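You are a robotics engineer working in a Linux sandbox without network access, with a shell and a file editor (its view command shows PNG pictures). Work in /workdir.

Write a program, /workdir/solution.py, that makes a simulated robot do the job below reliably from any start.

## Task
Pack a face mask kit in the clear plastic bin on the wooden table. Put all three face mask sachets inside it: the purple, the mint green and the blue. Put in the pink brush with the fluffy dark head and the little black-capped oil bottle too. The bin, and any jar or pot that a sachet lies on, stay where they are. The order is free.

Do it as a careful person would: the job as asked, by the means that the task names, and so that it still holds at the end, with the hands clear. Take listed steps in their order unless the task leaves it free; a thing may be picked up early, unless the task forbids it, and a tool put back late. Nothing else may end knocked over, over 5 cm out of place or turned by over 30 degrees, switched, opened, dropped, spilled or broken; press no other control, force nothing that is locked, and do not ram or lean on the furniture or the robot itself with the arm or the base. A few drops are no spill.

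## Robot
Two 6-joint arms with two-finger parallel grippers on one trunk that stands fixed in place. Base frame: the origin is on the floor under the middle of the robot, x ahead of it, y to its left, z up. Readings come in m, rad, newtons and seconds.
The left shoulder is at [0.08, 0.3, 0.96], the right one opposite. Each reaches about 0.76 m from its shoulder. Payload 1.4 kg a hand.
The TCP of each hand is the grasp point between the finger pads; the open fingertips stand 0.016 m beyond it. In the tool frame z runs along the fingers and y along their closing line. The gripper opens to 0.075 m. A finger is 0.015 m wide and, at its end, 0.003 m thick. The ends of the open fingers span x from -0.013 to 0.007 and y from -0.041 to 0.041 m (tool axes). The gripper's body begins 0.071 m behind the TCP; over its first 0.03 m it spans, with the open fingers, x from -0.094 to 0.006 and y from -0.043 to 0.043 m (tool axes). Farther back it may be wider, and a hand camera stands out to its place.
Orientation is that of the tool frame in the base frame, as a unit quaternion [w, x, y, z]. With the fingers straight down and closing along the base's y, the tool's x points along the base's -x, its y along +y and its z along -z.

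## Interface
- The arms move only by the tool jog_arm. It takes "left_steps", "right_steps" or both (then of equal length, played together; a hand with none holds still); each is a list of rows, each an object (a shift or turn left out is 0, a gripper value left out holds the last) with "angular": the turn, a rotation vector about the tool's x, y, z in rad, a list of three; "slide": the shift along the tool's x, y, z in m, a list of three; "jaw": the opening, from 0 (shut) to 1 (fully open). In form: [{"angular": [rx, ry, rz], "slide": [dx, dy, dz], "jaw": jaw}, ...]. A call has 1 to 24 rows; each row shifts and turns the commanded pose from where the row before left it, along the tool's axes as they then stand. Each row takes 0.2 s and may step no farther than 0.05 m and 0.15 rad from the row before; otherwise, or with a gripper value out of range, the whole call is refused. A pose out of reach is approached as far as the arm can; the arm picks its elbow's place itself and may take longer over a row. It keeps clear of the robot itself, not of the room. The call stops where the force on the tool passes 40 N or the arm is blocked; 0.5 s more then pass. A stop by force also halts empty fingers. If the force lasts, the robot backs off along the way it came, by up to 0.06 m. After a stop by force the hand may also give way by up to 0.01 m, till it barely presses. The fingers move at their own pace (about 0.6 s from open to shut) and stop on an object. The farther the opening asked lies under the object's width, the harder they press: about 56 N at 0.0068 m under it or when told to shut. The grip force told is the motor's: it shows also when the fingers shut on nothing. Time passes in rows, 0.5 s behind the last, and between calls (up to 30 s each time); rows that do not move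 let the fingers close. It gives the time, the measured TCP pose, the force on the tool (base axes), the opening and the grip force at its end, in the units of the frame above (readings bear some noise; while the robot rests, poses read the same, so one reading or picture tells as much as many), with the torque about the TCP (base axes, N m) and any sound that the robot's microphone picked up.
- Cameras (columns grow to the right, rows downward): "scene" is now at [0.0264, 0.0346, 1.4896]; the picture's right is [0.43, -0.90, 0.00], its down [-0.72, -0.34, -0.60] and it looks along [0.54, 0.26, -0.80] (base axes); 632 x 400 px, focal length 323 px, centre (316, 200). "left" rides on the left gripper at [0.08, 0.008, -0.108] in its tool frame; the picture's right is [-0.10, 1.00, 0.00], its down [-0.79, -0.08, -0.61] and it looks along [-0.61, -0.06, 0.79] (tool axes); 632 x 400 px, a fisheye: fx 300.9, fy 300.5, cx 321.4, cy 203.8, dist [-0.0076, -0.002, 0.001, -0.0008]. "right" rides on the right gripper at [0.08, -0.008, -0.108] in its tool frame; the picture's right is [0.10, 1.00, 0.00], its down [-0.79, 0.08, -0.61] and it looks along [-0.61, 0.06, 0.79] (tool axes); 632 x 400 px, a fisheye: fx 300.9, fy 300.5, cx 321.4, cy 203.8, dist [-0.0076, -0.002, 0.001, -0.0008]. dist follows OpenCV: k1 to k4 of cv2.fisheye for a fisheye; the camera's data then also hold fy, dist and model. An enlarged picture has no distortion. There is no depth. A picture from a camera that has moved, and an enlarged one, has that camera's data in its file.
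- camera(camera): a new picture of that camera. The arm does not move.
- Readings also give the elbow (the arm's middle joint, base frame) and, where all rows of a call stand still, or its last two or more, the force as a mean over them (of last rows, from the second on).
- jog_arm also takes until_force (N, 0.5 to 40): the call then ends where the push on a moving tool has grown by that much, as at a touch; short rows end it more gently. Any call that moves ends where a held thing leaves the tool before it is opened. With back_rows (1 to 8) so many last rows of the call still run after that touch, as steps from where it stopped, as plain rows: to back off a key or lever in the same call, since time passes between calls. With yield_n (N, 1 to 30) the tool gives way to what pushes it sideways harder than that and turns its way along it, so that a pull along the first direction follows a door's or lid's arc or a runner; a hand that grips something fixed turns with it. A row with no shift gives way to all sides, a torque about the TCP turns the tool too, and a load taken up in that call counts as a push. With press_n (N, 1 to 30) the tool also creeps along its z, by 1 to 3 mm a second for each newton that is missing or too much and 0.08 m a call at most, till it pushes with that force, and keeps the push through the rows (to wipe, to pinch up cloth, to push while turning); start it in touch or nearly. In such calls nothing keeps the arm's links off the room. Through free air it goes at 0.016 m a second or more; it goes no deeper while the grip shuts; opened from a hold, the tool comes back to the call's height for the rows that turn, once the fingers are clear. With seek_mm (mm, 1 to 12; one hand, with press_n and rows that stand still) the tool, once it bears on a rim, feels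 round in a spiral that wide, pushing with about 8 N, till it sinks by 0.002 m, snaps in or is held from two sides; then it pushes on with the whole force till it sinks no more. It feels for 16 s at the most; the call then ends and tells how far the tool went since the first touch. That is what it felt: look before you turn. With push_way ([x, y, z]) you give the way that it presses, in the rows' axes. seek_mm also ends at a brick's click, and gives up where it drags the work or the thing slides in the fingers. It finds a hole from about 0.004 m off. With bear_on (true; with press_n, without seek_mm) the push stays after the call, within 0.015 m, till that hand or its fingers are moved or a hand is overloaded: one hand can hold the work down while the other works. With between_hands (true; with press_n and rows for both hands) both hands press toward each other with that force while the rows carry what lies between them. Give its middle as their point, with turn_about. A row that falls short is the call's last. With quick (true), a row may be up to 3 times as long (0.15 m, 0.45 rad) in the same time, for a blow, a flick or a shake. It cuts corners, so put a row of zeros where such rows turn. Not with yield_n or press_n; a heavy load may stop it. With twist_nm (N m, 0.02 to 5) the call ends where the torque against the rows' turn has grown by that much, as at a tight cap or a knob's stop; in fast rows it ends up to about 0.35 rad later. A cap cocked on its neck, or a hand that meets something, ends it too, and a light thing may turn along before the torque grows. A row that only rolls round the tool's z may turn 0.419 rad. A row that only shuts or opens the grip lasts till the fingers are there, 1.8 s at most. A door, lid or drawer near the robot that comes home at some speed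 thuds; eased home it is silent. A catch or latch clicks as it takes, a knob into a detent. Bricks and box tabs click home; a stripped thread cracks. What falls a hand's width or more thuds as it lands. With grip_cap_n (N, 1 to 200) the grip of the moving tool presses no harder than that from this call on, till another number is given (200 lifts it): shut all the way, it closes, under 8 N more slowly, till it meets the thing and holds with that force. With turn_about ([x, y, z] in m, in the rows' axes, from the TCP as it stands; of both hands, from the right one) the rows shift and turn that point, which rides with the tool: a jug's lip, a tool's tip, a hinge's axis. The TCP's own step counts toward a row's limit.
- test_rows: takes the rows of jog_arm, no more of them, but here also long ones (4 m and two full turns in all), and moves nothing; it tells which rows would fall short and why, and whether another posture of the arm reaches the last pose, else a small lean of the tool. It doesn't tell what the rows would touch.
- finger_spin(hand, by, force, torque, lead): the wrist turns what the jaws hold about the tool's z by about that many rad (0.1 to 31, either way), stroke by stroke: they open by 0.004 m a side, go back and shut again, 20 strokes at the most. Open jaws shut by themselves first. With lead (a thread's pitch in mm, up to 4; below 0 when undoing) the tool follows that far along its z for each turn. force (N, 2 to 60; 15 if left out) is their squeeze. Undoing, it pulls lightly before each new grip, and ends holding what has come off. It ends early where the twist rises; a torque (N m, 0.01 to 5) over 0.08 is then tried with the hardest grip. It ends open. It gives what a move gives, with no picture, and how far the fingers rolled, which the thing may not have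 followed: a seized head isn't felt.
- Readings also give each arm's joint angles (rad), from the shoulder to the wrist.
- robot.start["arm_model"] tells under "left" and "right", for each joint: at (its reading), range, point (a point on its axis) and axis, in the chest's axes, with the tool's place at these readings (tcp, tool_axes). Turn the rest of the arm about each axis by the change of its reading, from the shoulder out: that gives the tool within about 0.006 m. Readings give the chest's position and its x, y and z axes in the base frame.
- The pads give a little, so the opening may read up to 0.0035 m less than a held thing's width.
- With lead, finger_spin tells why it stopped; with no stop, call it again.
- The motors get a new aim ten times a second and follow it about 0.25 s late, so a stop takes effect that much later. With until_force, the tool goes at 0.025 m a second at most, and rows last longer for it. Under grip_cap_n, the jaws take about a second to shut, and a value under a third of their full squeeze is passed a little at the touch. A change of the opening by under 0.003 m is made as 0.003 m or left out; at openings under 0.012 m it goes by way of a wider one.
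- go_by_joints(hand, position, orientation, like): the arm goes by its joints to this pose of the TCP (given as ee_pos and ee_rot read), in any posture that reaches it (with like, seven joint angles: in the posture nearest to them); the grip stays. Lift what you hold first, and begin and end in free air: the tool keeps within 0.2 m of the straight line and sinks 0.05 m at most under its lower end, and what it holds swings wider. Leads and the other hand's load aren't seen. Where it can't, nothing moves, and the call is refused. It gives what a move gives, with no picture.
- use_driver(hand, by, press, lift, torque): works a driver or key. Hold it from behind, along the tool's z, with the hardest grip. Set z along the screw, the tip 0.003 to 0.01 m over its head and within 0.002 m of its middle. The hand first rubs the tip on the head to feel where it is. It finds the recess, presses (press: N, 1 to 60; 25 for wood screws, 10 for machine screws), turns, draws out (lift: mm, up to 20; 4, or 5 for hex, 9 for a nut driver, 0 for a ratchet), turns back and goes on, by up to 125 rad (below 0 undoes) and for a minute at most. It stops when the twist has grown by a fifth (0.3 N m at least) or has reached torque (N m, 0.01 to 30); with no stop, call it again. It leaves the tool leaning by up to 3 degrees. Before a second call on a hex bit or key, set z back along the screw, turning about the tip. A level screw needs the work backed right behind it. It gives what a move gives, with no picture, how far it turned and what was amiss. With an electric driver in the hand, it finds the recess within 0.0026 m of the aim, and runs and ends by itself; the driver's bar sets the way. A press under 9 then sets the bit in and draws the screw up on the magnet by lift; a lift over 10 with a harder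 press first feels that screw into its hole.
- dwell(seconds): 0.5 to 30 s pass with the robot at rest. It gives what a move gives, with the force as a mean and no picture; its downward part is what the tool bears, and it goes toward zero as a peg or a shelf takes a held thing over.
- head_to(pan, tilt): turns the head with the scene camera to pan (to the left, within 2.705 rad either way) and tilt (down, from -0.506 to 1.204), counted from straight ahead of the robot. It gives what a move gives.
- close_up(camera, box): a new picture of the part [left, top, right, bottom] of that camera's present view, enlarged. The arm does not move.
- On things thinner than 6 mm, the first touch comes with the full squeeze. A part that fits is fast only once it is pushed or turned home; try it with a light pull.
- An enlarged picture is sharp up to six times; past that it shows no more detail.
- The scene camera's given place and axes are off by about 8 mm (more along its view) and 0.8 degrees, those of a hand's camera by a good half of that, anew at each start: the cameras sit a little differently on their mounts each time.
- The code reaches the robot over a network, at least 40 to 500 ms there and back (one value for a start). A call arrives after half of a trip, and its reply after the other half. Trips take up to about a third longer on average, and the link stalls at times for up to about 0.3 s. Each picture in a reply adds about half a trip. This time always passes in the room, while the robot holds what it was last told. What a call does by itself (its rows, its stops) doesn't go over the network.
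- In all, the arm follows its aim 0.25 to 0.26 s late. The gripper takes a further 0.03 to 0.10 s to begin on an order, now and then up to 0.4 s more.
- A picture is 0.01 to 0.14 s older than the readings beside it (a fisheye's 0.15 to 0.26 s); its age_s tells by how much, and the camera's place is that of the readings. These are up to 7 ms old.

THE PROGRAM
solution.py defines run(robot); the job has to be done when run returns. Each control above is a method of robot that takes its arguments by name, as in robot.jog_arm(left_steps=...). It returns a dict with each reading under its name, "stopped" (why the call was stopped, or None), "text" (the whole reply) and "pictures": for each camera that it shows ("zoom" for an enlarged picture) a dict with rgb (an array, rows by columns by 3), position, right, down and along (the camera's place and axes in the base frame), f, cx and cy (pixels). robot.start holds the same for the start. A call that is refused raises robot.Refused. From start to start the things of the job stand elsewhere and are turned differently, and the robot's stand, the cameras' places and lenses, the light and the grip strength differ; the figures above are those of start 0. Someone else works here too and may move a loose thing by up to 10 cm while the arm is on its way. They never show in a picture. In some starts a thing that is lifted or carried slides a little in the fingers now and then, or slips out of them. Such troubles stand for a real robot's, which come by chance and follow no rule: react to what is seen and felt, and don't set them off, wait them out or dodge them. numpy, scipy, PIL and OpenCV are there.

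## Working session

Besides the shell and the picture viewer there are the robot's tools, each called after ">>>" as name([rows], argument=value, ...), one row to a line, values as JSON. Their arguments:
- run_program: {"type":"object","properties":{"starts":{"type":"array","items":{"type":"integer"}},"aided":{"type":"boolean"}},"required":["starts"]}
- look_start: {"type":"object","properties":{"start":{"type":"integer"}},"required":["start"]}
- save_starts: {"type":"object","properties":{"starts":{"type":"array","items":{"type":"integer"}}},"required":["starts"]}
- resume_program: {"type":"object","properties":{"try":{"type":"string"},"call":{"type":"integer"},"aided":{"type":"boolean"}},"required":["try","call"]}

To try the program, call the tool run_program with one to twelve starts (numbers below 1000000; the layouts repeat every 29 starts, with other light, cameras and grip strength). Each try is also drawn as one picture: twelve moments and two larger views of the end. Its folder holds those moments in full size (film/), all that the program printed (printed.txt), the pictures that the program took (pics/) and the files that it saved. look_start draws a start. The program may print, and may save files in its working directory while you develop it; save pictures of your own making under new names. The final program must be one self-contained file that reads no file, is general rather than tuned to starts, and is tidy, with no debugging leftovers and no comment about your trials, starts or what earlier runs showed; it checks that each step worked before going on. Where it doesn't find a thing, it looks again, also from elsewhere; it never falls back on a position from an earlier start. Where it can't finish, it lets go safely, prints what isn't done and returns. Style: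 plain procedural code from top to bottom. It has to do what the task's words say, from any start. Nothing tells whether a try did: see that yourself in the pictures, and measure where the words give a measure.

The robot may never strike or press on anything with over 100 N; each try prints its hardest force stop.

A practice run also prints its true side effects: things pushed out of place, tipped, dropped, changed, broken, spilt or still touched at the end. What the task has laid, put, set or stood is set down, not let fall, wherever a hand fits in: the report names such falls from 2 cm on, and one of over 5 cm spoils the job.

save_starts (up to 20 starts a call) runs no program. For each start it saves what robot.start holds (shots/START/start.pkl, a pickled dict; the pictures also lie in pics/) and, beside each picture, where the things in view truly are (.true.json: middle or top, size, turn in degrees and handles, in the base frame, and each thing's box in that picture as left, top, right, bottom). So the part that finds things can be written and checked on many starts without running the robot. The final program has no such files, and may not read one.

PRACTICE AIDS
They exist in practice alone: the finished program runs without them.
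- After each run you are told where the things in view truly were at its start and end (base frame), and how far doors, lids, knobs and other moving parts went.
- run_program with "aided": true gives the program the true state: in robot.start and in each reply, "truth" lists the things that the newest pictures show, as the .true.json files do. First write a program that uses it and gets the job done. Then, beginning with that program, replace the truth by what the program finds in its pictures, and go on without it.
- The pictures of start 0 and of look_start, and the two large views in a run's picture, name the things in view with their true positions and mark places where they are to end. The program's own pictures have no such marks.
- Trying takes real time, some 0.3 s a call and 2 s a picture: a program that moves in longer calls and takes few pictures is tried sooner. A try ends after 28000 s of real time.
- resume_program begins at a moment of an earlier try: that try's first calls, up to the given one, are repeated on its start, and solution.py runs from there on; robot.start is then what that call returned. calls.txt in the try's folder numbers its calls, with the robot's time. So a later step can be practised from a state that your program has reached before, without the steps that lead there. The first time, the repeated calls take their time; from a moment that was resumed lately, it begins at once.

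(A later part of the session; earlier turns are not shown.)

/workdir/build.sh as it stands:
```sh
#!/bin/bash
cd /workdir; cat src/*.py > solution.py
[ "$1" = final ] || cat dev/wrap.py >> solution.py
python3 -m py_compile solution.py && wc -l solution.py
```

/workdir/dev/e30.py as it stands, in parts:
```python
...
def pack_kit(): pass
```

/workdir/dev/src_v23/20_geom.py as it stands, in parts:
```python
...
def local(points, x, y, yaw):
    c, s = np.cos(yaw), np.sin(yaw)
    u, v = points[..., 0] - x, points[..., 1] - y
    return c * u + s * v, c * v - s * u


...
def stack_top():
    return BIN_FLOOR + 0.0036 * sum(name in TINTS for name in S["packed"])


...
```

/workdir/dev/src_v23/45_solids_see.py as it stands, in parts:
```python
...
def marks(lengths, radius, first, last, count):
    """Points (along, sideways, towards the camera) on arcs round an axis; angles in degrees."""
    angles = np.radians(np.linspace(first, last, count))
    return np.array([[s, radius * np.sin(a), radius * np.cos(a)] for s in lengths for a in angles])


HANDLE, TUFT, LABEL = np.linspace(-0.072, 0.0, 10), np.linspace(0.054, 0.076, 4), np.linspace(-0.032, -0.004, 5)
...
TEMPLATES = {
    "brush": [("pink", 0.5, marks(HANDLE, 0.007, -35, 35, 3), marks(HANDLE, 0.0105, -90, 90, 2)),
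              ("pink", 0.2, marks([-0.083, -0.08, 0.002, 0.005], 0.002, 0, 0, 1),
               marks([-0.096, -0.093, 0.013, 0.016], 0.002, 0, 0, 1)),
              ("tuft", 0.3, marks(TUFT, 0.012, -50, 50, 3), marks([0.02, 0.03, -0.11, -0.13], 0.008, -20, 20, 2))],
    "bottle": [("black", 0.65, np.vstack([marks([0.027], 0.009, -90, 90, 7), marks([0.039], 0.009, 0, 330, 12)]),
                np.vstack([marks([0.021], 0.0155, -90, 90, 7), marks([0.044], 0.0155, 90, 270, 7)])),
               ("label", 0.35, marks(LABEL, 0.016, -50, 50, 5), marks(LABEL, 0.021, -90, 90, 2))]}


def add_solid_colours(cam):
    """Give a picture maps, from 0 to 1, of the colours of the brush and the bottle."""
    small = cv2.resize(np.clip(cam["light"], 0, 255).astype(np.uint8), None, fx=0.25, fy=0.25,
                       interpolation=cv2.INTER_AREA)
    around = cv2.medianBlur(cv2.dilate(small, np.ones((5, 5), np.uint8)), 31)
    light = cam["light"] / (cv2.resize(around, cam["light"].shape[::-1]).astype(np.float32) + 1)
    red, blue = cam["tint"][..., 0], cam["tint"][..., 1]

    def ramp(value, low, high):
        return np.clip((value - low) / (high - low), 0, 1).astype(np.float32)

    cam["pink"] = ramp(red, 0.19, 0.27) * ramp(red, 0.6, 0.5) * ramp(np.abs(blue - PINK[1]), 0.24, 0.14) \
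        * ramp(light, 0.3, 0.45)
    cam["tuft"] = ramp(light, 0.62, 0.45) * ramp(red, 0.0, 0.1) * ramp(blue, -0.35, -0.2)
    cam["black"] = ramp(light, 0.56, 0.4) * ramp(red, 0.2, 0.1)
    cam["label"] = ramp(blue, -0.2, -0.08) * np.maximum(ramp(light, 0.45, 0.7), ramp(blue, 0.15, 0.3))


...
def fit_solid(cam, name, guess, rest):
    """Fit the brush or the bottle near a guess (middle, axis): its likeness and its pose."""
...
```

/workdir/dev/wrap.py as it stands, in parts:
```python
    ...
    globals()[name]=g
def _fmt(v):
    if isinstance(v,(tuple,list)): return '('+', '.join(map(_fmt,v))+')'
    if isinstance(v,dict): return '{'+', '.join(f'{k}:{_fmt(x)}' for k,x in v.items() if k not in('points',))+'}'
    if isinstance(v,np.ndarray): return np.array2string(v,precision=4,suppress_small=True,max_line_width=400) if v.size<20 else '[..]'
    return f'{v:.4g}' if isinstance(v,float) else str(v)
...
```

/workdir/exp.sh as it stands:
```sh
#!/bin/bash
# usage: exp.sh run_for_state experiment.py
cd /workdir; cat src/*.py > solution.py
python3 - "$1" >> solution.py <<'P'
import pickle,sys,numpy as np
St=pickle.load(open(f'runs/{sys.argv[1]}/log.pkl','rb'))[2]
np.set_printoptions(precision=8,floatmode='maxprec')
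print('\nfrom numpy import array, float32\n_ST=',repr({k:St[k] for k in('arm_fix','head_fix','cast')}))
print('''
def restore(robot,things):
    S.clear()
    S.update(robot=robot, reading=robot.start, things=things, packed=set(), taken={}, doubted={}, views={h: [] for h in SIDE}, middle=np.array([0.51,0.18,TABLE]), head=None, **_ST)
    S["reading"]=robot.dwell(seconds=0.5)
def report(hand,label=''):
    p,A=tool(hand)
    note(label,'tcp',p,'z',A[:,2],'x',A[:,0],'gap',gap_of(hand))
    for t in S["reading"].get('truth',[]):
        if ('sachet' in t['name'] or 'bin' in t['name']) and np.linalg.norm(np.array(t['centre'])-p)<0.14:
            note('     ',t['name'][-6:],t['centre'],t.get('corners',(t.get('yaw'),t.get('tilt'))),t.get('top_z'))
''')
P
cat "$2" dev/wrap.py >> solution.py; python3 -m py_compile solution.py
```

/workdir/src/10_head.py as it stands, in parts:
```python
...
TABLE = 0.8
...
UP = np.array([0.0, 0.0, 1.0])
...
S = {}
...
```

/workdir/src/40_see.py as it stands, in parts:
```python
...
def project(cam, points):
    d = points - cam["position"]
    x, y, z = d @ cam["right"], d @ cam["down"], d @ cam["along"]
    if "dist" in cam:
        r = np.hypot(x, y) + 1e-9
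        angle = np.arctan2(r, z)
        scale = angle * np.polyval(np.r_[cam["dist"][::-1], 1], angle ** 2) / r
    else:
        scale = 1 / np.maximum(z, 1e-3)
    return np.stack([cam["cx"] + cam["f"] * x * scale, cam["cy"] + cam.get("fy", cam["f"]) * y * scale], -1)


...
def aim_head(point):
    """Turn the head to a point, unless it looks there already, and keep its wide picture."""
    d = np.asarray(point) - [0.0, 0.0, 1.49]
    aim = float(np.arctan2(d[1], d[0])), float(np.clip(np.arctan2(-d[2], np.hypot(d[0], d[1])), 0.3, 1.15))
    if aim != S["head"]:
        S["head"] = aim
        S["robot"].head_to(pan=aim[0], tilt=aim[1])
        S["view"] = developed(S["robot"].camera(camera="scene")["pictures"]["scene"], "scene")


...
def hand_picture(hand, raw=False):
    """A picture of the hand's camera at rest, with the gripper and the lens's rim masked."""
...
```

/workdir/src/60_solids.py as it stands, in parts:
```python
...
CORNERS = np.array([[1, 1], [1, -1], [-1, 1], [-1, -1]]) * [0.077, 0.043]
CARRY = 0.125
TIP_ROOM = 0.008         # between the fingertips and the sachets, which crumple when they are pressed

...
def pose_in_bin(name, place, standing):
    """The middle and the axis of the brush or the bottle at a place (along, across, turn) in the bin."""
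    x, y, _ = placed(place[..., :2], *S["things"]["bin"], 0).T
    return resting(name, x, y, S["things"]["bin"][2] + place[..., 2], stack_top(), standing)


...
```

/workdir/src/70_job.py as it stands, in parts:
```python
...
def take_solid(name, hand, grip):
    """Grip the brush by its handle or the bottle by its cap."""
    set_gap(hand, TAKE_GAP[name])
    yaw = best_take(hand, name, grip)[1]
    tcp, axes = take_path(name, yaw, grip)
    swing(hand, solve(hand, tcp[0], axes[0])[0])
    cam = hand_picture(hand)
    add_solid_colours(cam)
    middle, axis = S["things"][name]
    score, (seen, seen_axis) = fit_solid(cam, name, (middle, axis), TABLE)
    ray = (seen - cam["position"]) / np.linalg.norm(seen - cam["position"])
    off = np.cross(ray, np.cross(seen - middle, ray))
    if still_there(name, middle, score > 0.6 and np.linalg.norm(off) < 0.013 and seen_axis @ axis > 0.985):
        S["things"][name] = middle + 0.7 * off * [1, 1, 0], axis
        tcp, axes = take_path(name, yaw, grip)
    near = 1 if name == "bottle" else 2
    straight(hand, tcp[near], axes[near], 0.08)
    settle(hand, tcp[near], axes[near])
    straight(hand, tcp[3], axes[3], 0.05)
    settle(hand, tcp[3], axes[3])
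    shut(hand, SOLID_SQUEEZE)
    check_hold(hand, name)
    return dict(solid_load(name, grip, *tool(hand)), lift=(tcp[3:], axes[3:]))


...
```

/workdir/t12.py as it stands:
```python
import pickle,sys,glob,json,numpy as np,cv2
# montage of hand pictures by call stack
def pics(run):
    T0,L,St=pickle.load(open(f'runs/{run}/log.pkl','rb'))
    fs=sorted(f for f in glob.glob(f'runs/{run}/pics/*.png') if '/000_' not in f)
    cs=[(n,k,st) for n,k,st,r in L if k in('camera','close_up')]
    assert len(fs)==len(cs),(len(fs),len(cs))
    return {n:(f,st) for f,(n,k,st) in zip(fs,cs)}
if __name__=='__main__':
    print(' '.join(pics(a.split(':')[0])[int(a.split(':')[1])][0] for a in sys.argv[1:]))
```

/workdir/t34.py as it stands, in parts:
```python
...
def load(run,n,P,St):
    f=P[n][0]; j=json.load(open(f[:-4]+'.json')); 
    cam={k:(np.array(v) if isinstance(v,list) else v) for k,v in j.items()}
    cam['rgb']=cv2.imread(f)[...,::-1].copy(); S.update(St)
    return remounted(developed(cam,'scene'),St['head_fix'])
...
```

```bash
cd /workdir; python3 - <<'EOF'
s=open('src/45_solids_see.py').read()
s=s.replace('''               ("label", 0.35, marks(LABEL, 0.016, -50, 50, 5), marks(LABEL, 0.021, -90, 90, 2))]}
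''','''               ("label", 0.35, marks(LABEL, 0.016, -50, 50, 5), marks(LABEL, 0.021, -90, 90, 2))]}
TEMPLATES["cap"] = [("black", 1.0, *TEMPLATES["bottle"][0][2:])]
''')
s=s.replace('''    add_solid_colours(cam)
    cam["label"] *= 1 -''','''    add_solid_colours(cam)
    for corner in CORNERS if name == "bottle" else []:
        score, pose = fit_solid(cam, "cap", pose_in_bin(name, np.r_[corner, 0], True), stack_top())
        if score > 0.6:
            return score, pose
    cam["label"] *= 1 -''')
open('src/45_solids_see.py','w').write(s)
s=open('src/60_solids.py').read()
s=s.replace('TIP_ROOM = 0.008 ','TIP_ROOM = 0.014 ')
open('src/60_solids.py','w').write(s)
EOF
cat > t42.py <<'EOF'
import os
from t34 import *
np.set_printoptions(precision=2,suppress=True,linewidth=200)
D=pickle.load(open('bins.pkl','rb')); R=pickle.load(open('binsR.pkl','rb'))
for r in sorted(glob.glob('runs/02[457]_start*')):
    run=os.path.basename(r); T0,L,St=pickle.load(open(f'{r}/log.pkl','rb')); P=pics(run)
    log=open(f'{r}/log.txt').read()
    ns=[n for n in sorted(P) if 'measure_bin' in P[n][1] and 'zoom' in P[n][0]]
    n1=int(re.search(r"#(\d+) see_in_bin \['bottle'\]",log)[1])
    after=max(n for n in ns if n<=n1); take=int(re.search(r"#(\d+) take_solid \['bottle",log)[1]); before=max(n for n in ns if n<take)
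    bins={int(m[1]):np.array(m[2].split(),float) for m in re.finditer(r"#(\d+) search_bin \[\] \(\[([^\]]*)\]",log)}
    out=[]
    for n in (after,before,ns[-1]):
        cam=load(run,n,P,St); add_solid_colours(cam); S['things']={'bin':bins[n]}; S['packed']={'blue'} if run[:3]=='027' else set()
        f=[fit_solid(cam,'cap',pose_in_bin('bottle',np.r_[c,0],True),stack_top()) for c in CORNERS]
        out+=sorted(s for s,_ in f)[::-1][:1 if n==before else 2]
        if n==after: out+=list(np.abs(local(max(f,key=lambda x:x[0])[1][0],*bins[n]))*1e3)
    print(run,np.array(out))
EOF
python3 t42.py; grep -E "^#(9[0-9]|10[0-9]|11[0-9]) " runs/027_start9306/log.txt | grep -v "plan_sachet\|fit_sachet" | cut -c1-150
```

```text
024_start8700 [ 0.96  0.   73.82 39.24  0.    0.91  0.1 ]
024_start8701 [ 0.94  0.   72.44 48.51  0.    0.92  0.25]
024_start8704 [ 0.98  0.   67.43 38.84  0.    0.98  0.37]
024_start8719 [ 0.99  0.01 76.11 41.99  0.02  0.96  0.17]
025_start8990 [ 0.95  0.   78.12 42.02  0.    0.81  0.  ]
025_start8991 [ 0.99  0.03 71.56 41.71  0.05  0.99  0.28]
025_start8994 [ 0.99  0.   72.44 40.43  0.    0.94  0.02]
025_start8997 [ 0.95  0.   78.1  43.2   0.    0.76  0.39]
025_start9000 [ 0.81  0.   90.56 40.69  0.    0.98  0.24]
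025_start9002 [ 1.    0.09 68.83 46.57  0.03  0.98  0.23]
025_start9003 [ 0.97  0.   78.46 44.39  0.    0.87  0.  ]
025_start9004 [ 0.9   0.   73.12 32.18  0.    0.97  0.42]
025_start9009 [ 0.99  0.   74.06 38.22  0.    0.99  0.  ]
025_start9013 [ 0.97  0.   86.02 46.31  0.    0.94  0.  ]
025_start9015 [ 0.98  0.   66.99 41.04  0.    0.94  0.22]
025_start9017 [ 0.97  0.   69.72 44.27  0.    0.98  0.21]
027_start9280 [ 0.82  0.   89.62 43.79  0.    0.87  0.19]
027_start9281 [ 0.99  0.08 69.9  36.46  0.    0.99  0.36]
027_start9287 [ 0.68  0.   87.99 43.25  0.    0.85  0.3 ]
027_start9292 [ 1.    0.09 77.47 40.99  0.    0.98  0.19]
027_start9293 [ 0.99  0.   75.28 41.64  0.    0.87  0.  ]
027_start9294 [ 0.97  0.13 74.44 36.79  0.04  0.99  0.38]
027_start9295 [ 0.97  0.   86.84 45.99  0.13  0.95  0.08]
027_start9296 [ 0.92  0.   76.14 44.36  0.    0.99  0.03]
027_start9299 [ 0.96  0.   88.38 43.71  0.    0.97  0.  ]
027_start9306 [ 0.99  0.01 74.85 43.31  0.04  0.86  0.06]
027_start9307 [ 0.94  0.   78.49 37.1   0.    0.89  0.26]
027_start9308 [ 0.88  0.   85.02 42.02  0.1   0.84  0.25]
#99 search_bin [] ([0.5534 0.3203 1.4984], [[ 0.9857  0.8326  0.9745  0.7801]
#99 floor_change [] 1.
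#99 see_on_table ['bottle'] (0.9534, ([0.4179 0.0738 0.8415], [0. 0. 1.]))
#99 see_on_table ['brush'] (0.9876, ([0.4148 0.4693 0.81  ], [0.1524 0.9883 0.065 ]))
#99 survey [] ()
#99 plan_solid ['bottle'] (1.891, left, (0.2618, -1, 0.033))
#104 FAILED the oil bottle is not seen where it was in g>take_solid>g>still_there
#108 search_bin [] ([0.5534 0.3204 1.4964], [[ 0.9896  0.8055  0.9714  0.8346]
#108 see_on_table ['bottle'] (0.9548, ([0.4181 0.0736 0.8415], [0. 0. 1.]))
#108 see_on_table ['brush'] (0.9919, ([0.4149 0.4705 0.81  ], [0.1524 0.9883 0.065 ]))
#108 survey [] ()
#108 plan_solid ['bottle'] (1.882, left, (0.2618, -1, 0.033))
#113 still_there ['bottle'] False
```

```bash
cd /workdir; cat > t43.py <<'EOF'
import os
from t34 import *
np.set_printoptions(precision=3,suppress=True,linewidth=200)
ims=[]
for r in sorted(glob.glob('runs/02[57]_start*')):
    run=os.path.basename(r); T0,L,St=pickle.load(open(f'{r}/log.pkl','rb')); P=pics(run); log=open(f'{r}/log.txt').read()
    R={l[0]:l[3] for l in L}
    for n in sorted(P):
        if 'take_solid' not in P[n][1]: continue
        plans=[m for m in re.finditer(r"#(\d+) plan_solid \['(\w+)'\] \([\d.]+, (\w+)",log) if int(m[1])<n]; name,hand=plans[-1][2],plans[-1][3]
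        s=[m for m in re.finditer(r"#(\d+) see_on_table \['%s'\] \([\d.]+, \(\[([^\]]*)\], \[([^\]]*)\]"%name,log) if int(m[1])<n][-1]
        middle,axis=np.array(s[2].split(),float),np.array(s[3].split(),float)
        f=P[n][0]; j=json.load(open(f[:-4]+'.json')); pic={k:(np.array(v) if isinstance(v,list) else v) for k,v in j.items()}; pic['rgb']=cv2.imread(f)[...,::-1].copy()
        class Rb:
            def dwell(s,**k): return R[n-1]
            def camera(s,camera): return {'pictures':{camera:pic}}
        S.update(St); S['robot']=Rb(); cam=hand_picture(hand); add_solid_colours(cam)
        score,(seen,sa)=fit_solid(cam,name,(middle,axis),TABLE)
        ray=(seen-cam["position"])/np.linalg.norm(seen-cam["position"]); off=np.cross(ray,np.cross(seen-middle,ray))
        bad=not(score>0.6 and np.linalg.norm(off)<0.013 and sa@axis>0.985)
        if bad or score<0.72 or np.linalg.norm(off)>0.006:
            print(run,n,name,hand,round(score,2),off*1e3,round(sa@axis,3),'BAD' if bad else '')
        if bad:
            im=np.clip(pic['rgb'][...,::-1]*1.3,0,255).astype(np.uint8).copy(); im[cam['free']==0]//=2
            for t in np.linspace(-1,1,9):
                for m,a,c in((middle,axis,(0,255,0)),(seen,sa,(0,0,255))): cv2.circle(im,tuple(np.round(project(cam,m+t*a*(0.04 if name=='bottle' else 0.085))).astype(int)),2,c,-1)
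            cv2.putText(im,f'{run[9:]} #{n}',(4,16),0,0.55,(0,255,255),2); ims.append(im)
while len(ims)%2: ims.append(ims[0]*0)
cv2.imwrite('m.png',np.vstack([np.hstack(ims[i:i+2]) for i in range(0,len(ims),2)]))
EOF
python3 t43.py
```

```text
025_start9009 214 brush left 0.3 [-1.465 -0.649 -2.454] 1.004 BAD
025_start9009 224 brush left 0.31 [-1.114 -0.027 -1.839] 1.004 BAD
027_start9296 180 brush left 0.96 [-3.024 -5.029  3.454] 1.004 
027_start9299 190 brush left 0.32 [-0.64  -0.676 -1.045] 1.004 BAD
027_start9299 200 brush left 0.35 [-1.461  0.536 -2.241] 1.004 BAD
027_start9306 104 bottle left 0.51 [-2.178 -1.984  0.282] 1.0 BAD
027_start9306 113 bottle left 0.58 [ 0.994  0.495 -0.091] 1.0 BAD
```

View /workdir/m.png

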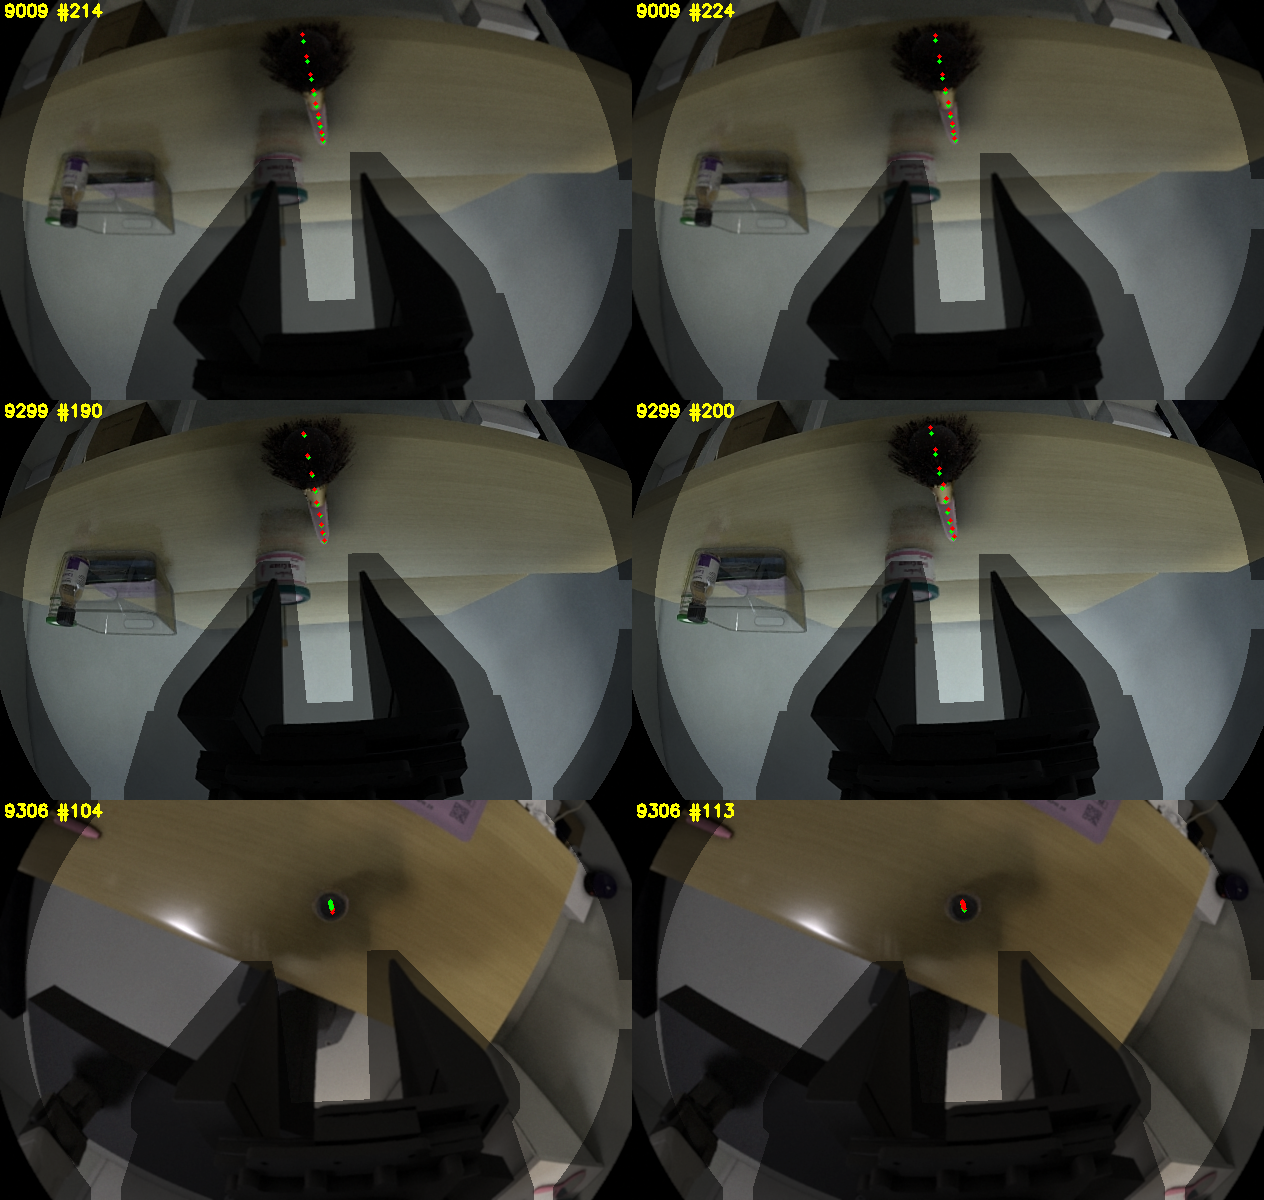

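```bash
cd /workdir; python3 - <<'EOF'
s=open('src/70_job.py').read()
s=s.replace('''fit_solid(cam, name, (middle, axis), TABLE)
    ray''','''fit_solid(cam, "cap" if axis[2] > 0.7 else name, (middle, axis), TABLE)
    ray''')
open('src/70_job.py','w').write(s)
EOF
sed -i 's/score,(seen,sa)=fit_solid(cam,name,(middle,axis),TABLE)/score,(seen,sa)=fit_solid(cam,"cap" if name=="bottle" else name,(middle,axis),TABLE)/; s/score<0.72 or np.linalg.norm(off)>0.006/score<0.85 or np.linalg.norm(off)>0.004/' t43.py; python3 t43.py
grep -hE "^#[0-9]+ (jog_arm|dwell|camera|close_up|head_to)" runs/0[12]*/log.txt | sed -E 's/^#[0-9]+ //; s/ [0-9.]+ (None|stopped)/ \1/; s/[0-9]+(\.[0-9]+)?/N/g' | cut -c1-200 | sort | uniq -c | sort -rn | head -30
```

```text
025_start8994 175 brush left 0.93 [-2.082  2.956  2.31 ] 1.004 
025_start8997 175 brush left 1.0 [ 0.277 -3.941 -1.374] 1.004 
025_start9009 214 brush left 0.3 [-1.465 -0.649 -2.454] 1.004 BAD
025_start9009 224 brush left 0.31 [-1.114 -0.027 -1.839] 1.004 BAD
025_start9015 73 bottle left 1.0 [-2.165 -3.113  3.96 ] 1.0 
025_start9015 175 brush left 0.92 [-1.588 -2.534  4.201] 1.002 
027_start9296 180 brush left 0.96 [-3.024 -5.029  3.454] 1.004 
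027_start9299 190 brush left 0.32 [-0.64  -0.676 -1.045] 1.004 BAD
027_start9299 200 brush left 0.35 [-1.461  0.536 -2.241] 1.004 BAD
027_start9306 104 bottle left 0.76 [ 0.996 -0.003 -0.066] 1.0 
027_start9306 193 brush left 0.92 [-0.248  2.778  2.902] 1.004 
      5 jog_arm withdraw>straight>follow>jog None ['left hand out of reach, approached as far as the arm can: row N (row N: joint N at its end (N is at the shoulder); short by N m and N rad)']
      1 jog_arm lay_sachet>straight>follow>jog stopped in row N (left hand): the held thing left the tool; the commanded pose is now the measured one ['stopped in row N (left hand): the held thing left the to
```

```bash
cd /workdir; python3 - <<'EOF'
import pickle,glob,collections,numpy as np
C=collections.Counter()
for r in sorted(glob.glob('runs/0[12]*/log.pkl')):
    try: T0,L,St=pickle.load(open(r,'rb'))
    except Exception: continue
    for n,k,st,d in L:
        for key in d:
            if not key.startswith(('left_','right_','chest','head','clock','stopped','truth')): C[key,str(d[key])[:60]]+=1
print(C.most_common(12))
# gap changes while holding solids
for r in sorted(glob.glob('runs/02[3457]*/log.pkl')):
    T0,L,St=pickle.load(open(r,'rb')); out=[]
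    for hand in('left','right'):
        run=[]
        for n,k,st,d in L:
            if hand+'_grip_force' in d:
                if d[hand+'_grip_force']>1.5: run.append((n,d[hand+'_finger_gap']))
                elif run:
                    g=np.array(run)[:,1]
                    if np.ptp(g)>0.0004: out.append((run[0][0],round(g[0]*1e3,1),round(g.min()*1e3,1),round(g.max()*1e3,1)))
                    run=[]
    if out: print(r[5:18],out)
EOF
```

```text
[(('taken', ''), 1907), (("left joints allow a turn about the tool's z of", '[2.094, -2.094]'), 1050), (("right joints allow a turn about the tool's z of", '[2.094, -2.094]'), 370), (("left joints allow a turn about the tool's z of", '[1.92, -2.269]'), 237), (("left joints allow a turn about the tool's z of", '[2.793, -1.396]'), 213), (("left joints allow a turn about the tool's z of", '[3.491, -0.524]'), 210), (("left joints allow a turn about the tool's z of", '[1.571, -2.618]'), 190), (("left joints allow a turn about the tool's z of", '[0.349, -3.665]'), 181), (("left joints allow a turn about the tool's z of", '[0.175, -4.014]'), 181), (("left joints allow a turn about the tool's z of", '[0.524, -3.491]'), 174), (("left joints allow a turn about the tool's z of", '[3.491, -0.698]'), 161), (("left joints allow a turn about the tool's z of", '[0.349, -3.84]'), 156)]
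023_start6048 [(72, np.float64(2.5), np.float64(2.0), np.float64(2.5))]
024_start8701 [(132, np.float64(1.9), np.float64(0.0), np.float64(1.9))]
024_start8719 [(90, np.float64(23.8), np.float64(23.2), np.float64(23.8))]
025_start9000 [(98, np.float64(24.8), np.float64(22.8), np.float64(24.8))]
025_start9003 [(176, np.float64(14.0), np.float64(13.6), np.float64(14.0))]
027_start9293 [(144, np.float64(2.2), np.float64(1.8), np.float64(2.2))]
027_start9296 [(87, np.float64(2.8), np.float64(2.0), np.float64(2.8))]
```

```bash
cd /workdir; sed -n 176,184p runs/027_start9295/calls.txt | cut -c1-100; python3 - <<'EOF'
import pickle,numpy as np
St=pickle.load(open('runs/027_start9295/log.pkl','rb'))[2]; print(St['things'])
EOF
cat > dev/e31.py <<'EOF'

def run(robot):
    restore(robot, {"bin": np.array([0.528,0.196,1.414]), "bottle": (np.array([0.476,0.125,0.848]),UP)})
    S["packed"]={"blue","mint","purple","bottle"}; S["middle"][1]=0.236
    pack_kit()
EOF
./exp.sh 027_start9295 dev/e31.py
```

```text
176 357.1 s jog_arm
177 357.2 s close_up
178 357.3 s close_up
179 358.4 s close_up
180 359.9 s jog_arm
181 363.3 s jog_arm
182 364.4 s dwell
183 364.4 s camera
184 367.0 s jog_arm
{'blue support': array([0.52904538, 0.40630127, 0.85300003]), 'mint support': array([0.708502  , 0.35606458, 0.89499984]), 'purple support': array([ 0.60834057, -0.05277897,  0.85299985]), 'bin': array([0.52729105, 0.1958551 , 1.40775026]), 'bottle': (array([0.54596652, 0.1325155 , 0.8226    ]), array([-0.97623681, -0.21670648,  0.        ])), 'brush': (array([0.537817  , 0.22885832, 0.8238    ]), array([0.80492836, 0.59337201, 0.065     ]))}
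```

>>> resume_program(try="027_start9295", call=178, aided=true)

```text
start 9295: the program ran to its end; ended at 402 s after 35 calls; force stops 0; side effects: none; picture: runs/028_start9295/film.png
truly, at the start (base frame, m): face mask sachet middle [0.61, -0.054, 0.855], turned -90.0 degrees; clear organiser bin middle [0.529, 0.195, 0.837], turned 171.0 degrees; face mask sachet middle [0.71, 0.356, 0.897], turned -90.0 degrees; face mask sachet middle [0.53, 0.406, 0.855], turned -90.0 degrees; makeup brush middle [0.45, 0.526, 0.816], turned -2.0 degrees; oil dropper bottle middle [0.42, -0.024, 0.84], turned -90.0 degrees; face cream jar middle [0.53, 0.406, 0.825], turned -90.0 degrees; lid middle [0.42, -0.024, 0.874], turned -90.0 degrees; cotton bud pot middle [0.71, 0.356, 0.847], turned -90.0 degrees; clay mask jar middle [0.61, -0.054, 0.825], turned -90.0 degrees
truly, at the end (base frame, m): face mask sachet middle [0.529, 0.207, 0.817]; clear organiser bin middle [0.529, 0.195, 0.837], turned 171.0 degrees; face mask sachet middle [0.533, 0.208, 0.811]; face mask sachet middle [0.53, 0.204, 0.806]; makeup brush middle [0.534, 0.207, 0.83], turned -57.0 degrees; oil dropper bottle middle [0.474, 0.121, 0.845], turned -175.0 degrees
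```

```bash
cd /workdir; sed -i 's/def _fmt(v):/def _fmt(v):\n    if isinstance(v,np.ndarray) and v.ndim>1: v=v.ravel()/' dev/wrap.py; ./build.sh
```

```text
1567 solution.py
```

>>> run_program(starts=[9311,9312,9313,9314,9315,9317,9318,9319,9320,9326,9327,9329])

```text
start 9311: the program ran to its end; ended at 370 s after 205 calls; force stops 0; side effects: none; picture: runs/029_start9311/film.png
truly, at the start (base frame, m): face mask sachet middle [0.56, -0.234, 0.855], turned -90.0 degrees; clear organiser bin middle [0.395, -0.036, 0.837], turned -94.0 degrees; face mask sachet middle [0.66, 0.176, 0.897], turned -90.0 degrees; face mask sachet middle [0.48, 0.226, 0.855], turned -90.0 degrees; makeup brush middle [0.358, 0.131, 0.816], turned -178.0 degrees; oil dropper bottle middle [0.37, -0.204, 0.84], turned -90.0 degrees; lid middle [0.37, -0.204, 0.874], turned -90.0 degrees; lid middle [0.48, 0.226, 0.848], turned -90.0 degrees; face cream jar middle [0.48, 0.226, 0.825], turned -90.0 degrees; lid middle [0.56, -0.234, 0.848], turned -90.0 degrees; clay mask jar middle [0.56, -0.234, 0.825], turned -90.0 degrees; cotton bud pot middle [0.66, 0.176, 0.847], turned -90.0 degrees
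truly, at the end (base frame, m): face mask sachet middle [0.406, -0.036, 0.816]; clear organiser bin middle [0.395, -0.036, 0.837], turned -93.0 degrees; face mask sachet middle [0.406, -0.036, 0.812]; face mask sachet middle [0.405, -0.037, 0.806]; makeup brush middle [0.407, -0.029, 0.83], turned 140.0 degrees; oil dropper bottle middle [0.311, -0.076, 0.844], turned -82.0 degrees; lid middle [0.557, -0.234, 0.848], turned -90.0 degrees; clay mask jar middle [0.557, -0.234, 0.825], turned -90.0 degrees; lid middle [0.307, -0.074, 0.878], turned -82.0 degrees
The kit is packed.

start 9312: the program ran to its end; ended at 397 s after 205 calls; force stops 0; side effects: none; picture: runs/029_start9312/film.png
truly, at the start (base frame, m): face mask sachet middle [0.66, -0.049, 0.855], turned -90.0 degrees; clear organiser bin middle [0.541, 0.164, 0.837], turned -160.0 degrees; face mask sachet middle [0.76, 0.361, 0.897], turned -90.0 degrees; face mask sachet middle [0.58, 0.411, 0.855], turned -90.0 degrees; makeup brush middle [0.464, 0.383, 0.816], turned 124.0 degrees; oil dropper bottle middle [0.47, -0.019, 0.84], turned -90.0 degrees; lid middle [0.58, 0.411, 0.848], turned -90.0 degrees; face cream jar middle [0.58, 0.411, 0.825], turned -90.0 degrees; lid middle [0.47, -0.019, 0.874], turned -90.0 degrees; clay mask jar middle [0.66, -0.049, 0.825], turned -90.0 degrees; cotton bud pot middle [0.76, 0.361, 0.847], turned -90.0 degrees
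truly, at the end (base frame, m): face mask sachet middle [0.545, 0.154, 0.816]; clear organiser bin middle [0.541, 0.164, 0.837], turned -160.0 degrees; face mask sachet middle [0.545, 0.154, 0.812]; face mask sachet middle [0.545, 0.155, 0.806]; makeup brush middle [0.557, 0.153, 0.829], turned 79.0 degrees; oil dropper bottle middle [0.472, 0.226, 0.844], turned -115.0 degrees
truly, parts that move: dial turns from 0 (shut) to 355 (open) degrees: 0 at the start, 0 to 0 on the way, 0 at the end
The kit is packed.

start 9313: the program ran to its end; ended at 396 s after 219 calls; force stops 0; side effects: none; picture: runs/029_start9313/film.png
truly, at the start (base frame, m): face mask sachet middle [0.562, -0.18, 0.855], turned -90.0 degrees; clear organiser bin middle [0.538, 0.021, 0.837], turned 167.0 degrees; face mask sachet middle [0.662, 0.23, 0.897], turned -90.0 degrees; face mask sachet middle [0.482, 0.28, 0.855], turned -90.0 degrees; makeup brush middle [0.389, 0.259, 0.816], turned 77.0 degrees; oil dropper bottle middle [0.372, -0.15, 0.84], turned -90.0 degrees; lid middle [0.482, 0.28, 0.848], turned -90.0 degrees; face cream jar middle [0.482, 0.28, 0.825], turned -90.0 degrees; lid middle [0.372, -0.15, 0.874], turned -90.0 degrees; lid middle [0.562, -0.18, 0.848], turned -90.0 degrees; clay mask jar middle [0.562, -0.18, 0.825], turned -90.0 degrees; cotton bud pot middle [0.662, 0.23, 0.848], turned -90.0 degrees
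truly, at the end (base frame, m): face mask sachet middle [0.54, 0.032, 0.816]; clear organiser bin middle [0.538, 0.021, 0.837], turned 167.0 degrees; face mask sachet middle [0.54, 0.032, 0.812]; face mask sachet middle [0.535, 0.014, 0.806]; makeup brush middle [0.54, 0.045, 0.821], turned -145.0 degrees; oil dropper bottle middle [0.562, -0.068, 0.847], turned -26.0 degrees; lid middle [0.558, -0.18, 0.848], turned -89.0 degrees; clay mask jar middle [0.558, -0.18, 0.825], turned -89.0 degrees
The kit is packed.

start 9314: the program ran to its end; ended at 503 s after 270 calls; force stops 0; side effects: none; picture: runs/029_start9314/film.png
truly, at the start (base frame, m): face mask sachet middle [0.61, -0.038, 0.855], turned -90.0 degrees; clear organiser bin middle [0.538, 0.151, 0.837], turned 56.0 degrees; face mask sachet middle [0.71, 0.372, 0.897], turned -90.0 degrees; face mask sachet middle [0.53, 0.422, 0.855], turned -90.0 degrees; makeup brush middle [0.44, 0.304, 0.816], turned 180.0 degrees; oil dropper bottle middle [0.42, -0.008, 0.84], turned -90.0 degrees; lid middle [0.53, 0.422, 0.848], turned -90.0 degrees; face cream jar middle [0.53, 0.422, 0.825], turned -90.0 degrees; lid middle [0.42, -0.008, 0.874], turned -90.0 degrees; cotton bud pot middle [0.71, 0.372, 0.847], turned -90.0 degrees; clay mask jar middle [0.61, -0.038, 0.825], turned -90.0 degrees
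truly, at the end (base frame, m): face mask sachet middle [0.539, 0.155, 0.813]; clear organiser bin middle [0.538, 0.151, 0.837], turned 56.0 degrees; face mask sachet middle [0.546, 0.148, 0.809]; face mask sachet middle [0.546, 0.148, 0.806]; makeup brush middle [0.541, 0.163, 0.829], turned 175.0 degrees; oil dropper bottle middle [0.519, -0.064, 0.815], turned 82.0 degrees
oil bottle: stopped in row 8 (left hand): the held thing left the tool; the commanded pose is now the measured one
oil bottle: no way to take it was found
oil bottle: no way to take it was found
oil bottle: no way to take it was found
oil bottle: no way to take it was found
oil bottle: no way to take it was found
Not in the bin: oil bottle

start 9315: the program ran to its end; ended at 442 s after 223 calls; force stops 0; side effects: none; picture: runs/029_start9315/film.png
truly, at the start (base frame, m): face mask sachet middle [0.61, -0.148, 0.855], turned -90.0 degrees; clear organiser bin middle [0.461, 0.042, 0.837], turned -69.0 degrees; face mask sachet middle [0.71, 0.262, 0.897], turned -90.0 degrees; face mask sachet middle [0.53, 0.312, 0.855], turned -90.0 degrees; makeup brush middle [0.401, 0.329, 0.816], turned 72.0 degrees; oil dropper bottle middle [0.42, -0.118, 0.84], turned -90.0 degrees; lid middle [0.53, 0.312, 0.848], turned -90.0 degrees; face cream jar middle [0.53, 0.312, 0.825], turned -90.0 degrees; lid middle [0.42, -0.118, 0.874], turned -90.0 degrees; lid middle [0.61, -0.148, 0.848], turned -90.0 degrees; clay mask jar middle [0.61, -0.148, 0.825], turned -90.0 degrees; cotton bud pot middle [0.71, 0.262, 0.847], turned -90.0 degrees
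truly, at the end (base frame, m): face mask sachet middle [0.472, 0.045, 0.816]; clear organiser bin middle [0.461, 0.042, 0.837], turned -69.0 degrees; face mask sachet middle [0.472, 0.046, 0.811]; face mask sachet middle [0.468, 0.047, 0.806]; makeup brush middle [0.49, 0.042, 0.827], turned -126.0 degrees; oil dropper bottle middle [0.37, 0.053, 0.845], turned -86.0 degrees
truly, parts that move: dial turns from 0 (shut) to 355 (open) degrees: 0 at the start, 0 to 0 on the way, 0 at the end
The kit is packed.

start 9317: the program ran to its end; ended at 409 s after 209 calls; force stops 0; side effects: none; picture: runs/029_start9317/film.png
truly, at the start (base frame, m): face mask sachet middle [0.61, -0.01, 0.855], turned -90.0 degrees; clear organiser bin middle [0.572, 0.168, 0.837], turned 82.0 degrees; face mask sachet middle [0.71, 0.4, 0.897], turned -90.0 degrees; face mask sachet middle [0.53, 0.45, 0.855], turned -90.0 degrees; makeup brush middle [0.388, 0.387, 0.816], turned 160.0 degrees; oil dropper bottle middle [0.42, 0.02, 0.84], turned -90.0 degrees; lid middle [0.53, 0.45, 0.848], turned -90.0 degrees; face cream jar middle [0.53, 0.45, 0.825], turned -90.0 degrees; lid middle [0.42, 0.02, 0.874], turned -90.0 degrees; cotton bud pot middle [0.71, 0.4, 0.847], turned -90.0 degrees; clay mask jar middle [0.61, -0.01, 0.825], turned -90.0 degrees
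truly, at the end (base frame, m): face mask sachet middle [0.583, 0.166, 0.816]; clear organiser bin middle [0.572, 0.168, 0.837], turned 82.0 degrees; face mask sachet middle [0.583, 0.166, 0.812]; face mask sachet middle [0.582, 0.166, 0.806]; makeup brush middle [0.597, 0.154, 0.825], turned -154.0 degrees; oil dropper bottle middle [0.497, 0.221, 0.845], turned -55.0 degrees; lid middle [0.527, 0.45, 0.848], turned -90.0 degrees
truly, parts that move: dial turns from 0 (shut) to 355 (open) degrees: 0 at the start, 0 to 0 on the way, 0 at the end
The kit is packed.

start 9318: the program ran to its end; ended at 468 s after 229 calls; force stops 0; side effects: none; picture: runs/029_start9318/film.png
truly, at the start (base frame, m): face mask sachet middle [0.61, 0.008, 0.855], turned -90.0 degrees; clear organiser bin middle [0.596, 0.214, 0.837], turned -115.0 degrees; face mask sachet middle [0.71, 0.418, 0.897], turned -90.0 degrees; face mask sachet middle [0.53, 0.468, 0.855], turned -90.0 degrees; makeup brush middle [0.432, 0.463, 0.816], turned 91.0 degrees; oil dropper bottle middle [0.42, 0.038, 0.84], turned -90.0 degrees; face cream jar middle [0.53, 0.468, 0.825], turned -90.0 degrees; lid middle [0.42, 0.038, 0.874], turned -90.0 degrees; cotton bud pot middle [0.71, 0.418, 0.847], turned -90.0 degrees; clay mask jar middle [0.61, 0.008, 0.825], turned -90.0 degrees
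truly, at the end (base frame, m): face mask sachet middle [0.606, 0.209, 0.816]; clear organiser bin middle [0.596, 0.214, 0.837], turned -115.0 degrees; face mask sachet middle [0.606, 0.209, 0.812]; face mask sachet middle [0.605, 0.21, 0.806]; makeup brush middle [0.59, 0.216, 0.836], turned 7.0 degrees; oil dropper bottle middle [0.54, 0.288, 0.845], turned -132.0 degrees
blue sachet: the blue sachet is not seen where it was
mint green sachet: the mint green sachet is not seen where it was
The kit is packed.

start 9319: the program ran to its end; ended at 424 s after 204 calls; force stops 0; side effects: none; picture: runs/029_start9319/film.png
truly, at the start (base frame, m): face mask sachet middle [0.619, -0.18, 0.855], turned -90.0 degrees; clear organiser bin middle [0.481, 0.03, 0.837], turned 118.0 degrees; face mask sachet middle [0.719, 0.23, 0.897], turned -90.0 degrees; face mask sachet middle [0.539, 0.28, 0.855], turned -90.0 degrees; makeup brush middle [0.445, 0.348, 0.816], turned 102.0 degrees; oil dropper bottle middle [0.429, -0.15, 0.84], turned -90.0 degrees; lid middle [0.539, 0.28, 0.848], turned -90.0 degrees; lid middle [0.429, -0.15, 0.874], turned -90.0 degrees; face cream jar middle [0.539, 0.28, 0.825], turned -90.0 degrees; lid middle [0.619, -0.18, 0.848], turned -90.0 degrees; clay mask jar middle [0.619, -0.18, 0.825], turned -90.0 degrees; cotton bud pot middle [0.719, 0.23, 0.848], turned -90.0 degrees
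truly, at the end (base frame, m): face mask sachet middle [0.491, 0.035, 0.816]; clear organiser bin middle [0.481, 0.03, 0.837], turned 118.0 degrees; face mask sachet middle [0.491, 0.035, 0.812]; face mask sachet middle [0.489, 0.035, 0.806]; makeup brush middle [0.49, 0.032, 0.831], turned -109.0 degrees; oil dropper bottle middle [0.389, 0.029, 0.845], turned -77.0 degrees; lid middle [0.616, -0.18, 0.848], turned -91.0 degrees; clay mask jar middle [0.616, -0.18, 0.825], turned -91.0 degrees
truly, parts that move: dial turns from 0 (shut) to 355 (open) degrees: 0 at the start, 0 to 0 on the way, 0 at the end
The kit is packed.

start 9320: the program ran to its end; ended at 400 s after 226 calls; force stops 0; side effects: none; picture: runs/029_start9320/film.png
truly, at the start (base frame, m): face mask sachet middle [0.66, -0.018, 0.855], turned -90.0 degrees; clear organiser bin middle [0.469, 0.212, 0.837], turned 176.0 degrees; face mask sachet middle [0.76, 0.392, 0.897], turned -90.0 degrees; face mask sachet middle [0.58, 0.442, 0.855], turned -90.0 degrees; makeup brush middle [0.478, 0.461, 0.816], turned -68.0 degrees; oil dropper bottle middle [0.47, 0.012, 0.84], turned -90.0 degrees; lid middle [0.58, 0.442, 0.848], turned -90.0 degrees; face cream jar middle [0.58, 0.442, 0.825], turned -90.0 degrees; lid middle [0.47, 0.012, 0.874], turned -90.0 degrees; cotton bud pot middle [0.76, 0.392, 0.847], turned -90.0 degrees; clay mask jar middle [0.66, -0.018, 0.825], turned -90.0 degrees
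truly, at the end (base frame, m): face mask sachet middle [0.468, 0.201, 0.817]; clear organiser bin middle [0.469, 0.212, 0.837], turned 176.0 degrees; face mask sachet middle [0.467, 0.202, 0.813]; face mask sachet middle [0.47, 0.221, 0.806]; makeup brush middle [0.485, 0.213, 0.839], turned -112.0 degrees; oil dropper bottle middle [0.435, 0.296, 0.847], turned -159.0 degrees; dial middle [0.05, -0.67, 0.868], turned to 0.0 degrees (shut 0.0, open 355.0); kitchen timer middle [0.05, -0.67, 0.837], turned -170.0 degrees
truly, parts that move: dial turns from 0 (shut) to 355 (open) degrees: 0 at the start, 0 to 0 on the way, 0 at the end
purple sachet: the purple sachet is not seen where it was
brush: no way to take it was found
The kit is packed.

start 9326: the program ran to its end; ended at 428 s after 204 calls; force stops 0; side effects: none; picture: runs/029_start9326/film.png
truly, at the start (base frame, m): face mask sachet middle [0.56, -0.15, 0.855], turned -90.0 degrees; clear organiser bin middle [0.361, 0.084, 0.837], turned -85.0 degrees; face mask sachet middle [0.66, 0.26, 0.897], turned -90.0 degrees; face mask sachet middle [0.48, 0.31, 0.855], turned -90.0 degrees; makeup brush middle [0.384, 0.318, 0.816], turned -98.0 degrees; oil dropper bottle middle [0.37, -0.12, 0.84], turned -90.0 degrees; lid middle [0.48, 0.31, 0.848], turned -90.0 degrees; face cream jar middle [0.48, 0.31, 0.825], turned -90.0 degrees; lid middle [0.37, -0.12, 0.874], turned -90.0 degrees; lid middle [0.56, -0.15, 0.848], turned -90.0 degrees; clay mask jar middle [0.56, -0.15, 0.825], turned -90.0 degrees; cotton bud pot middle [0.66, 0.26, 0.847], turned -90.0 degrees
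truly, at the end (base frame, m): face mask sachet middle [0.372, 0.085, 0.816]; clear organiser bin middle [0.361, 0.084, 0.837], turned -85.0 degrees; face mask sachet middle [0.372, 0.085, 0.812]; face mask sachet middle [0.37, 0.086, 0.806]; makeup brush middle [0.375, 0.094, 0.828], turned 149.0 degrees; oil dropper bottle middle [0.284, 0.033, 0.844], turned -71.0 degrees; lid middle [0.558, -0.15, 0.848], turned -89.0 degrees; clay mask jar middle [0.558, -0.15, 0.825], turned -89.0 degrees
The kit is packed.

start 9327: the program ran to its end; ended at 417 s after 209 calls; force stops 0; side effects: none; picture: runs/029_start9327/film.png
truly, at the start (base frame, m): face mask sachet middle [0.61, -0.082, 0.855], turned -90.0 degrees; clear organiser bin middle [0.491, 0.136, 0.837], turned 148.0 degrees; face mask sachet middle [0.71, 0.328, 0.897], turned -90.0 degrees; face mask sachet middle [0.53, 0.378, 0.855], turned -90.0 degrees; makeup brush middle [0.447, 0.418, 0.816], turned 88.0 degrees; oil dropper bottle middle [0.42, -0.052, 0.84], turned -90.0 degrees; lid middle [0.53, 0.378, 0.848], turned -90.0 degrees; face cream jar middle [0.53, 0.378, 0.825], turned -90.0 degrees; lid middle [0.42, -0.052, 0.874], turned -90.0 degrees; lid middle [0.61, -0.082, 0.848], turned -90.0 degrees; clay mask jar middle [0.61, -0.082, 0.825], turned -90.0 degrees; cotton bud pot middle [0.71, 0.328, 0.847], turned -90.0 degrees
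truly, at the end (base frame, m): face mask sachet middle [0.497, 0.145, 0.817]; clear organiser bin middle [0.491, 0.136, 0.837], turned 148.0 degrees; face mask sachet middle [0.496, 0.145, 0.812]; face mask sachet middle [0.497, 0.144, 0.806]; makeup brush middle [0.505, 0.141, 0.831], turned -86.0 degrees; oil dropper bottle middle [0.412, 0.089, 0.844], turned -47.0 degrees
truly, parts that move: dial turns from 0 (shut) to 355 (open) degrees: 0 at the start, 0 to 0 on the way, 0 at the end
The kit is packed.

start 9329: the program ran to its end; ended at 386 s after 203 calls; force stops 0; side effects: none; picture: runs/029_start9329/film.png
truly, at the start (base frame, m): face mask sachet middle [0.61, 0.022, 0.855], turned -90.0 degrees; clear organiser bin middle [0.545, 0.23, 0.837], turned -69.0 degrees; face mask sachet middle [0.71, 0.432, 0.897], turned -90.0 degrees; face mask sachet middle [0.53, 0.482, 0.855], turned -90.0 degrees; makeup brush middle [0.383, 0.407, 0.816], turned 147.0 degrees; oil dropper bottle middle [0.42, 0.052, 0.84], turned -90.0 degrees; face cream jar middle [0.53, 0.482, 0.825], turned -90.0 degrees; lid middle [0.42, 0.052, 0.874], turned -90.0 degrees; cotton bud pot middle [0.71, 0.432, 0.847], turned -90.0 degrees; clay mask jar middle [0.61, 0.022, 0.825], turned -90.0 degrees
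truly, at the end (base frame, m): face mask sachet middle [0.556, 0.234, 0.818]; clear organiser bin middle [0.545, 0.23, 0.837], turned -69.0 degrees; face mask sachet middle [0.555, 0.234, 0.813]; face mask sachet middle [0.554, 0.233, 0.806]; makeup brush middle [0.56, 0.227, 0.831], turned -122.0 degrees; oil dropper bottle middle [0.454, 0.242, 0.845], turned -65.0 degrees; kitchen timer middle [0.0, -0.62, 0.837], turned -170.0 degrees
truly, parts that move: dial turns from 0 (shut) to 355 (open) degrees: 0 at the start, 0 to 0 on the way, 0 at the end
The kit is packed.
```

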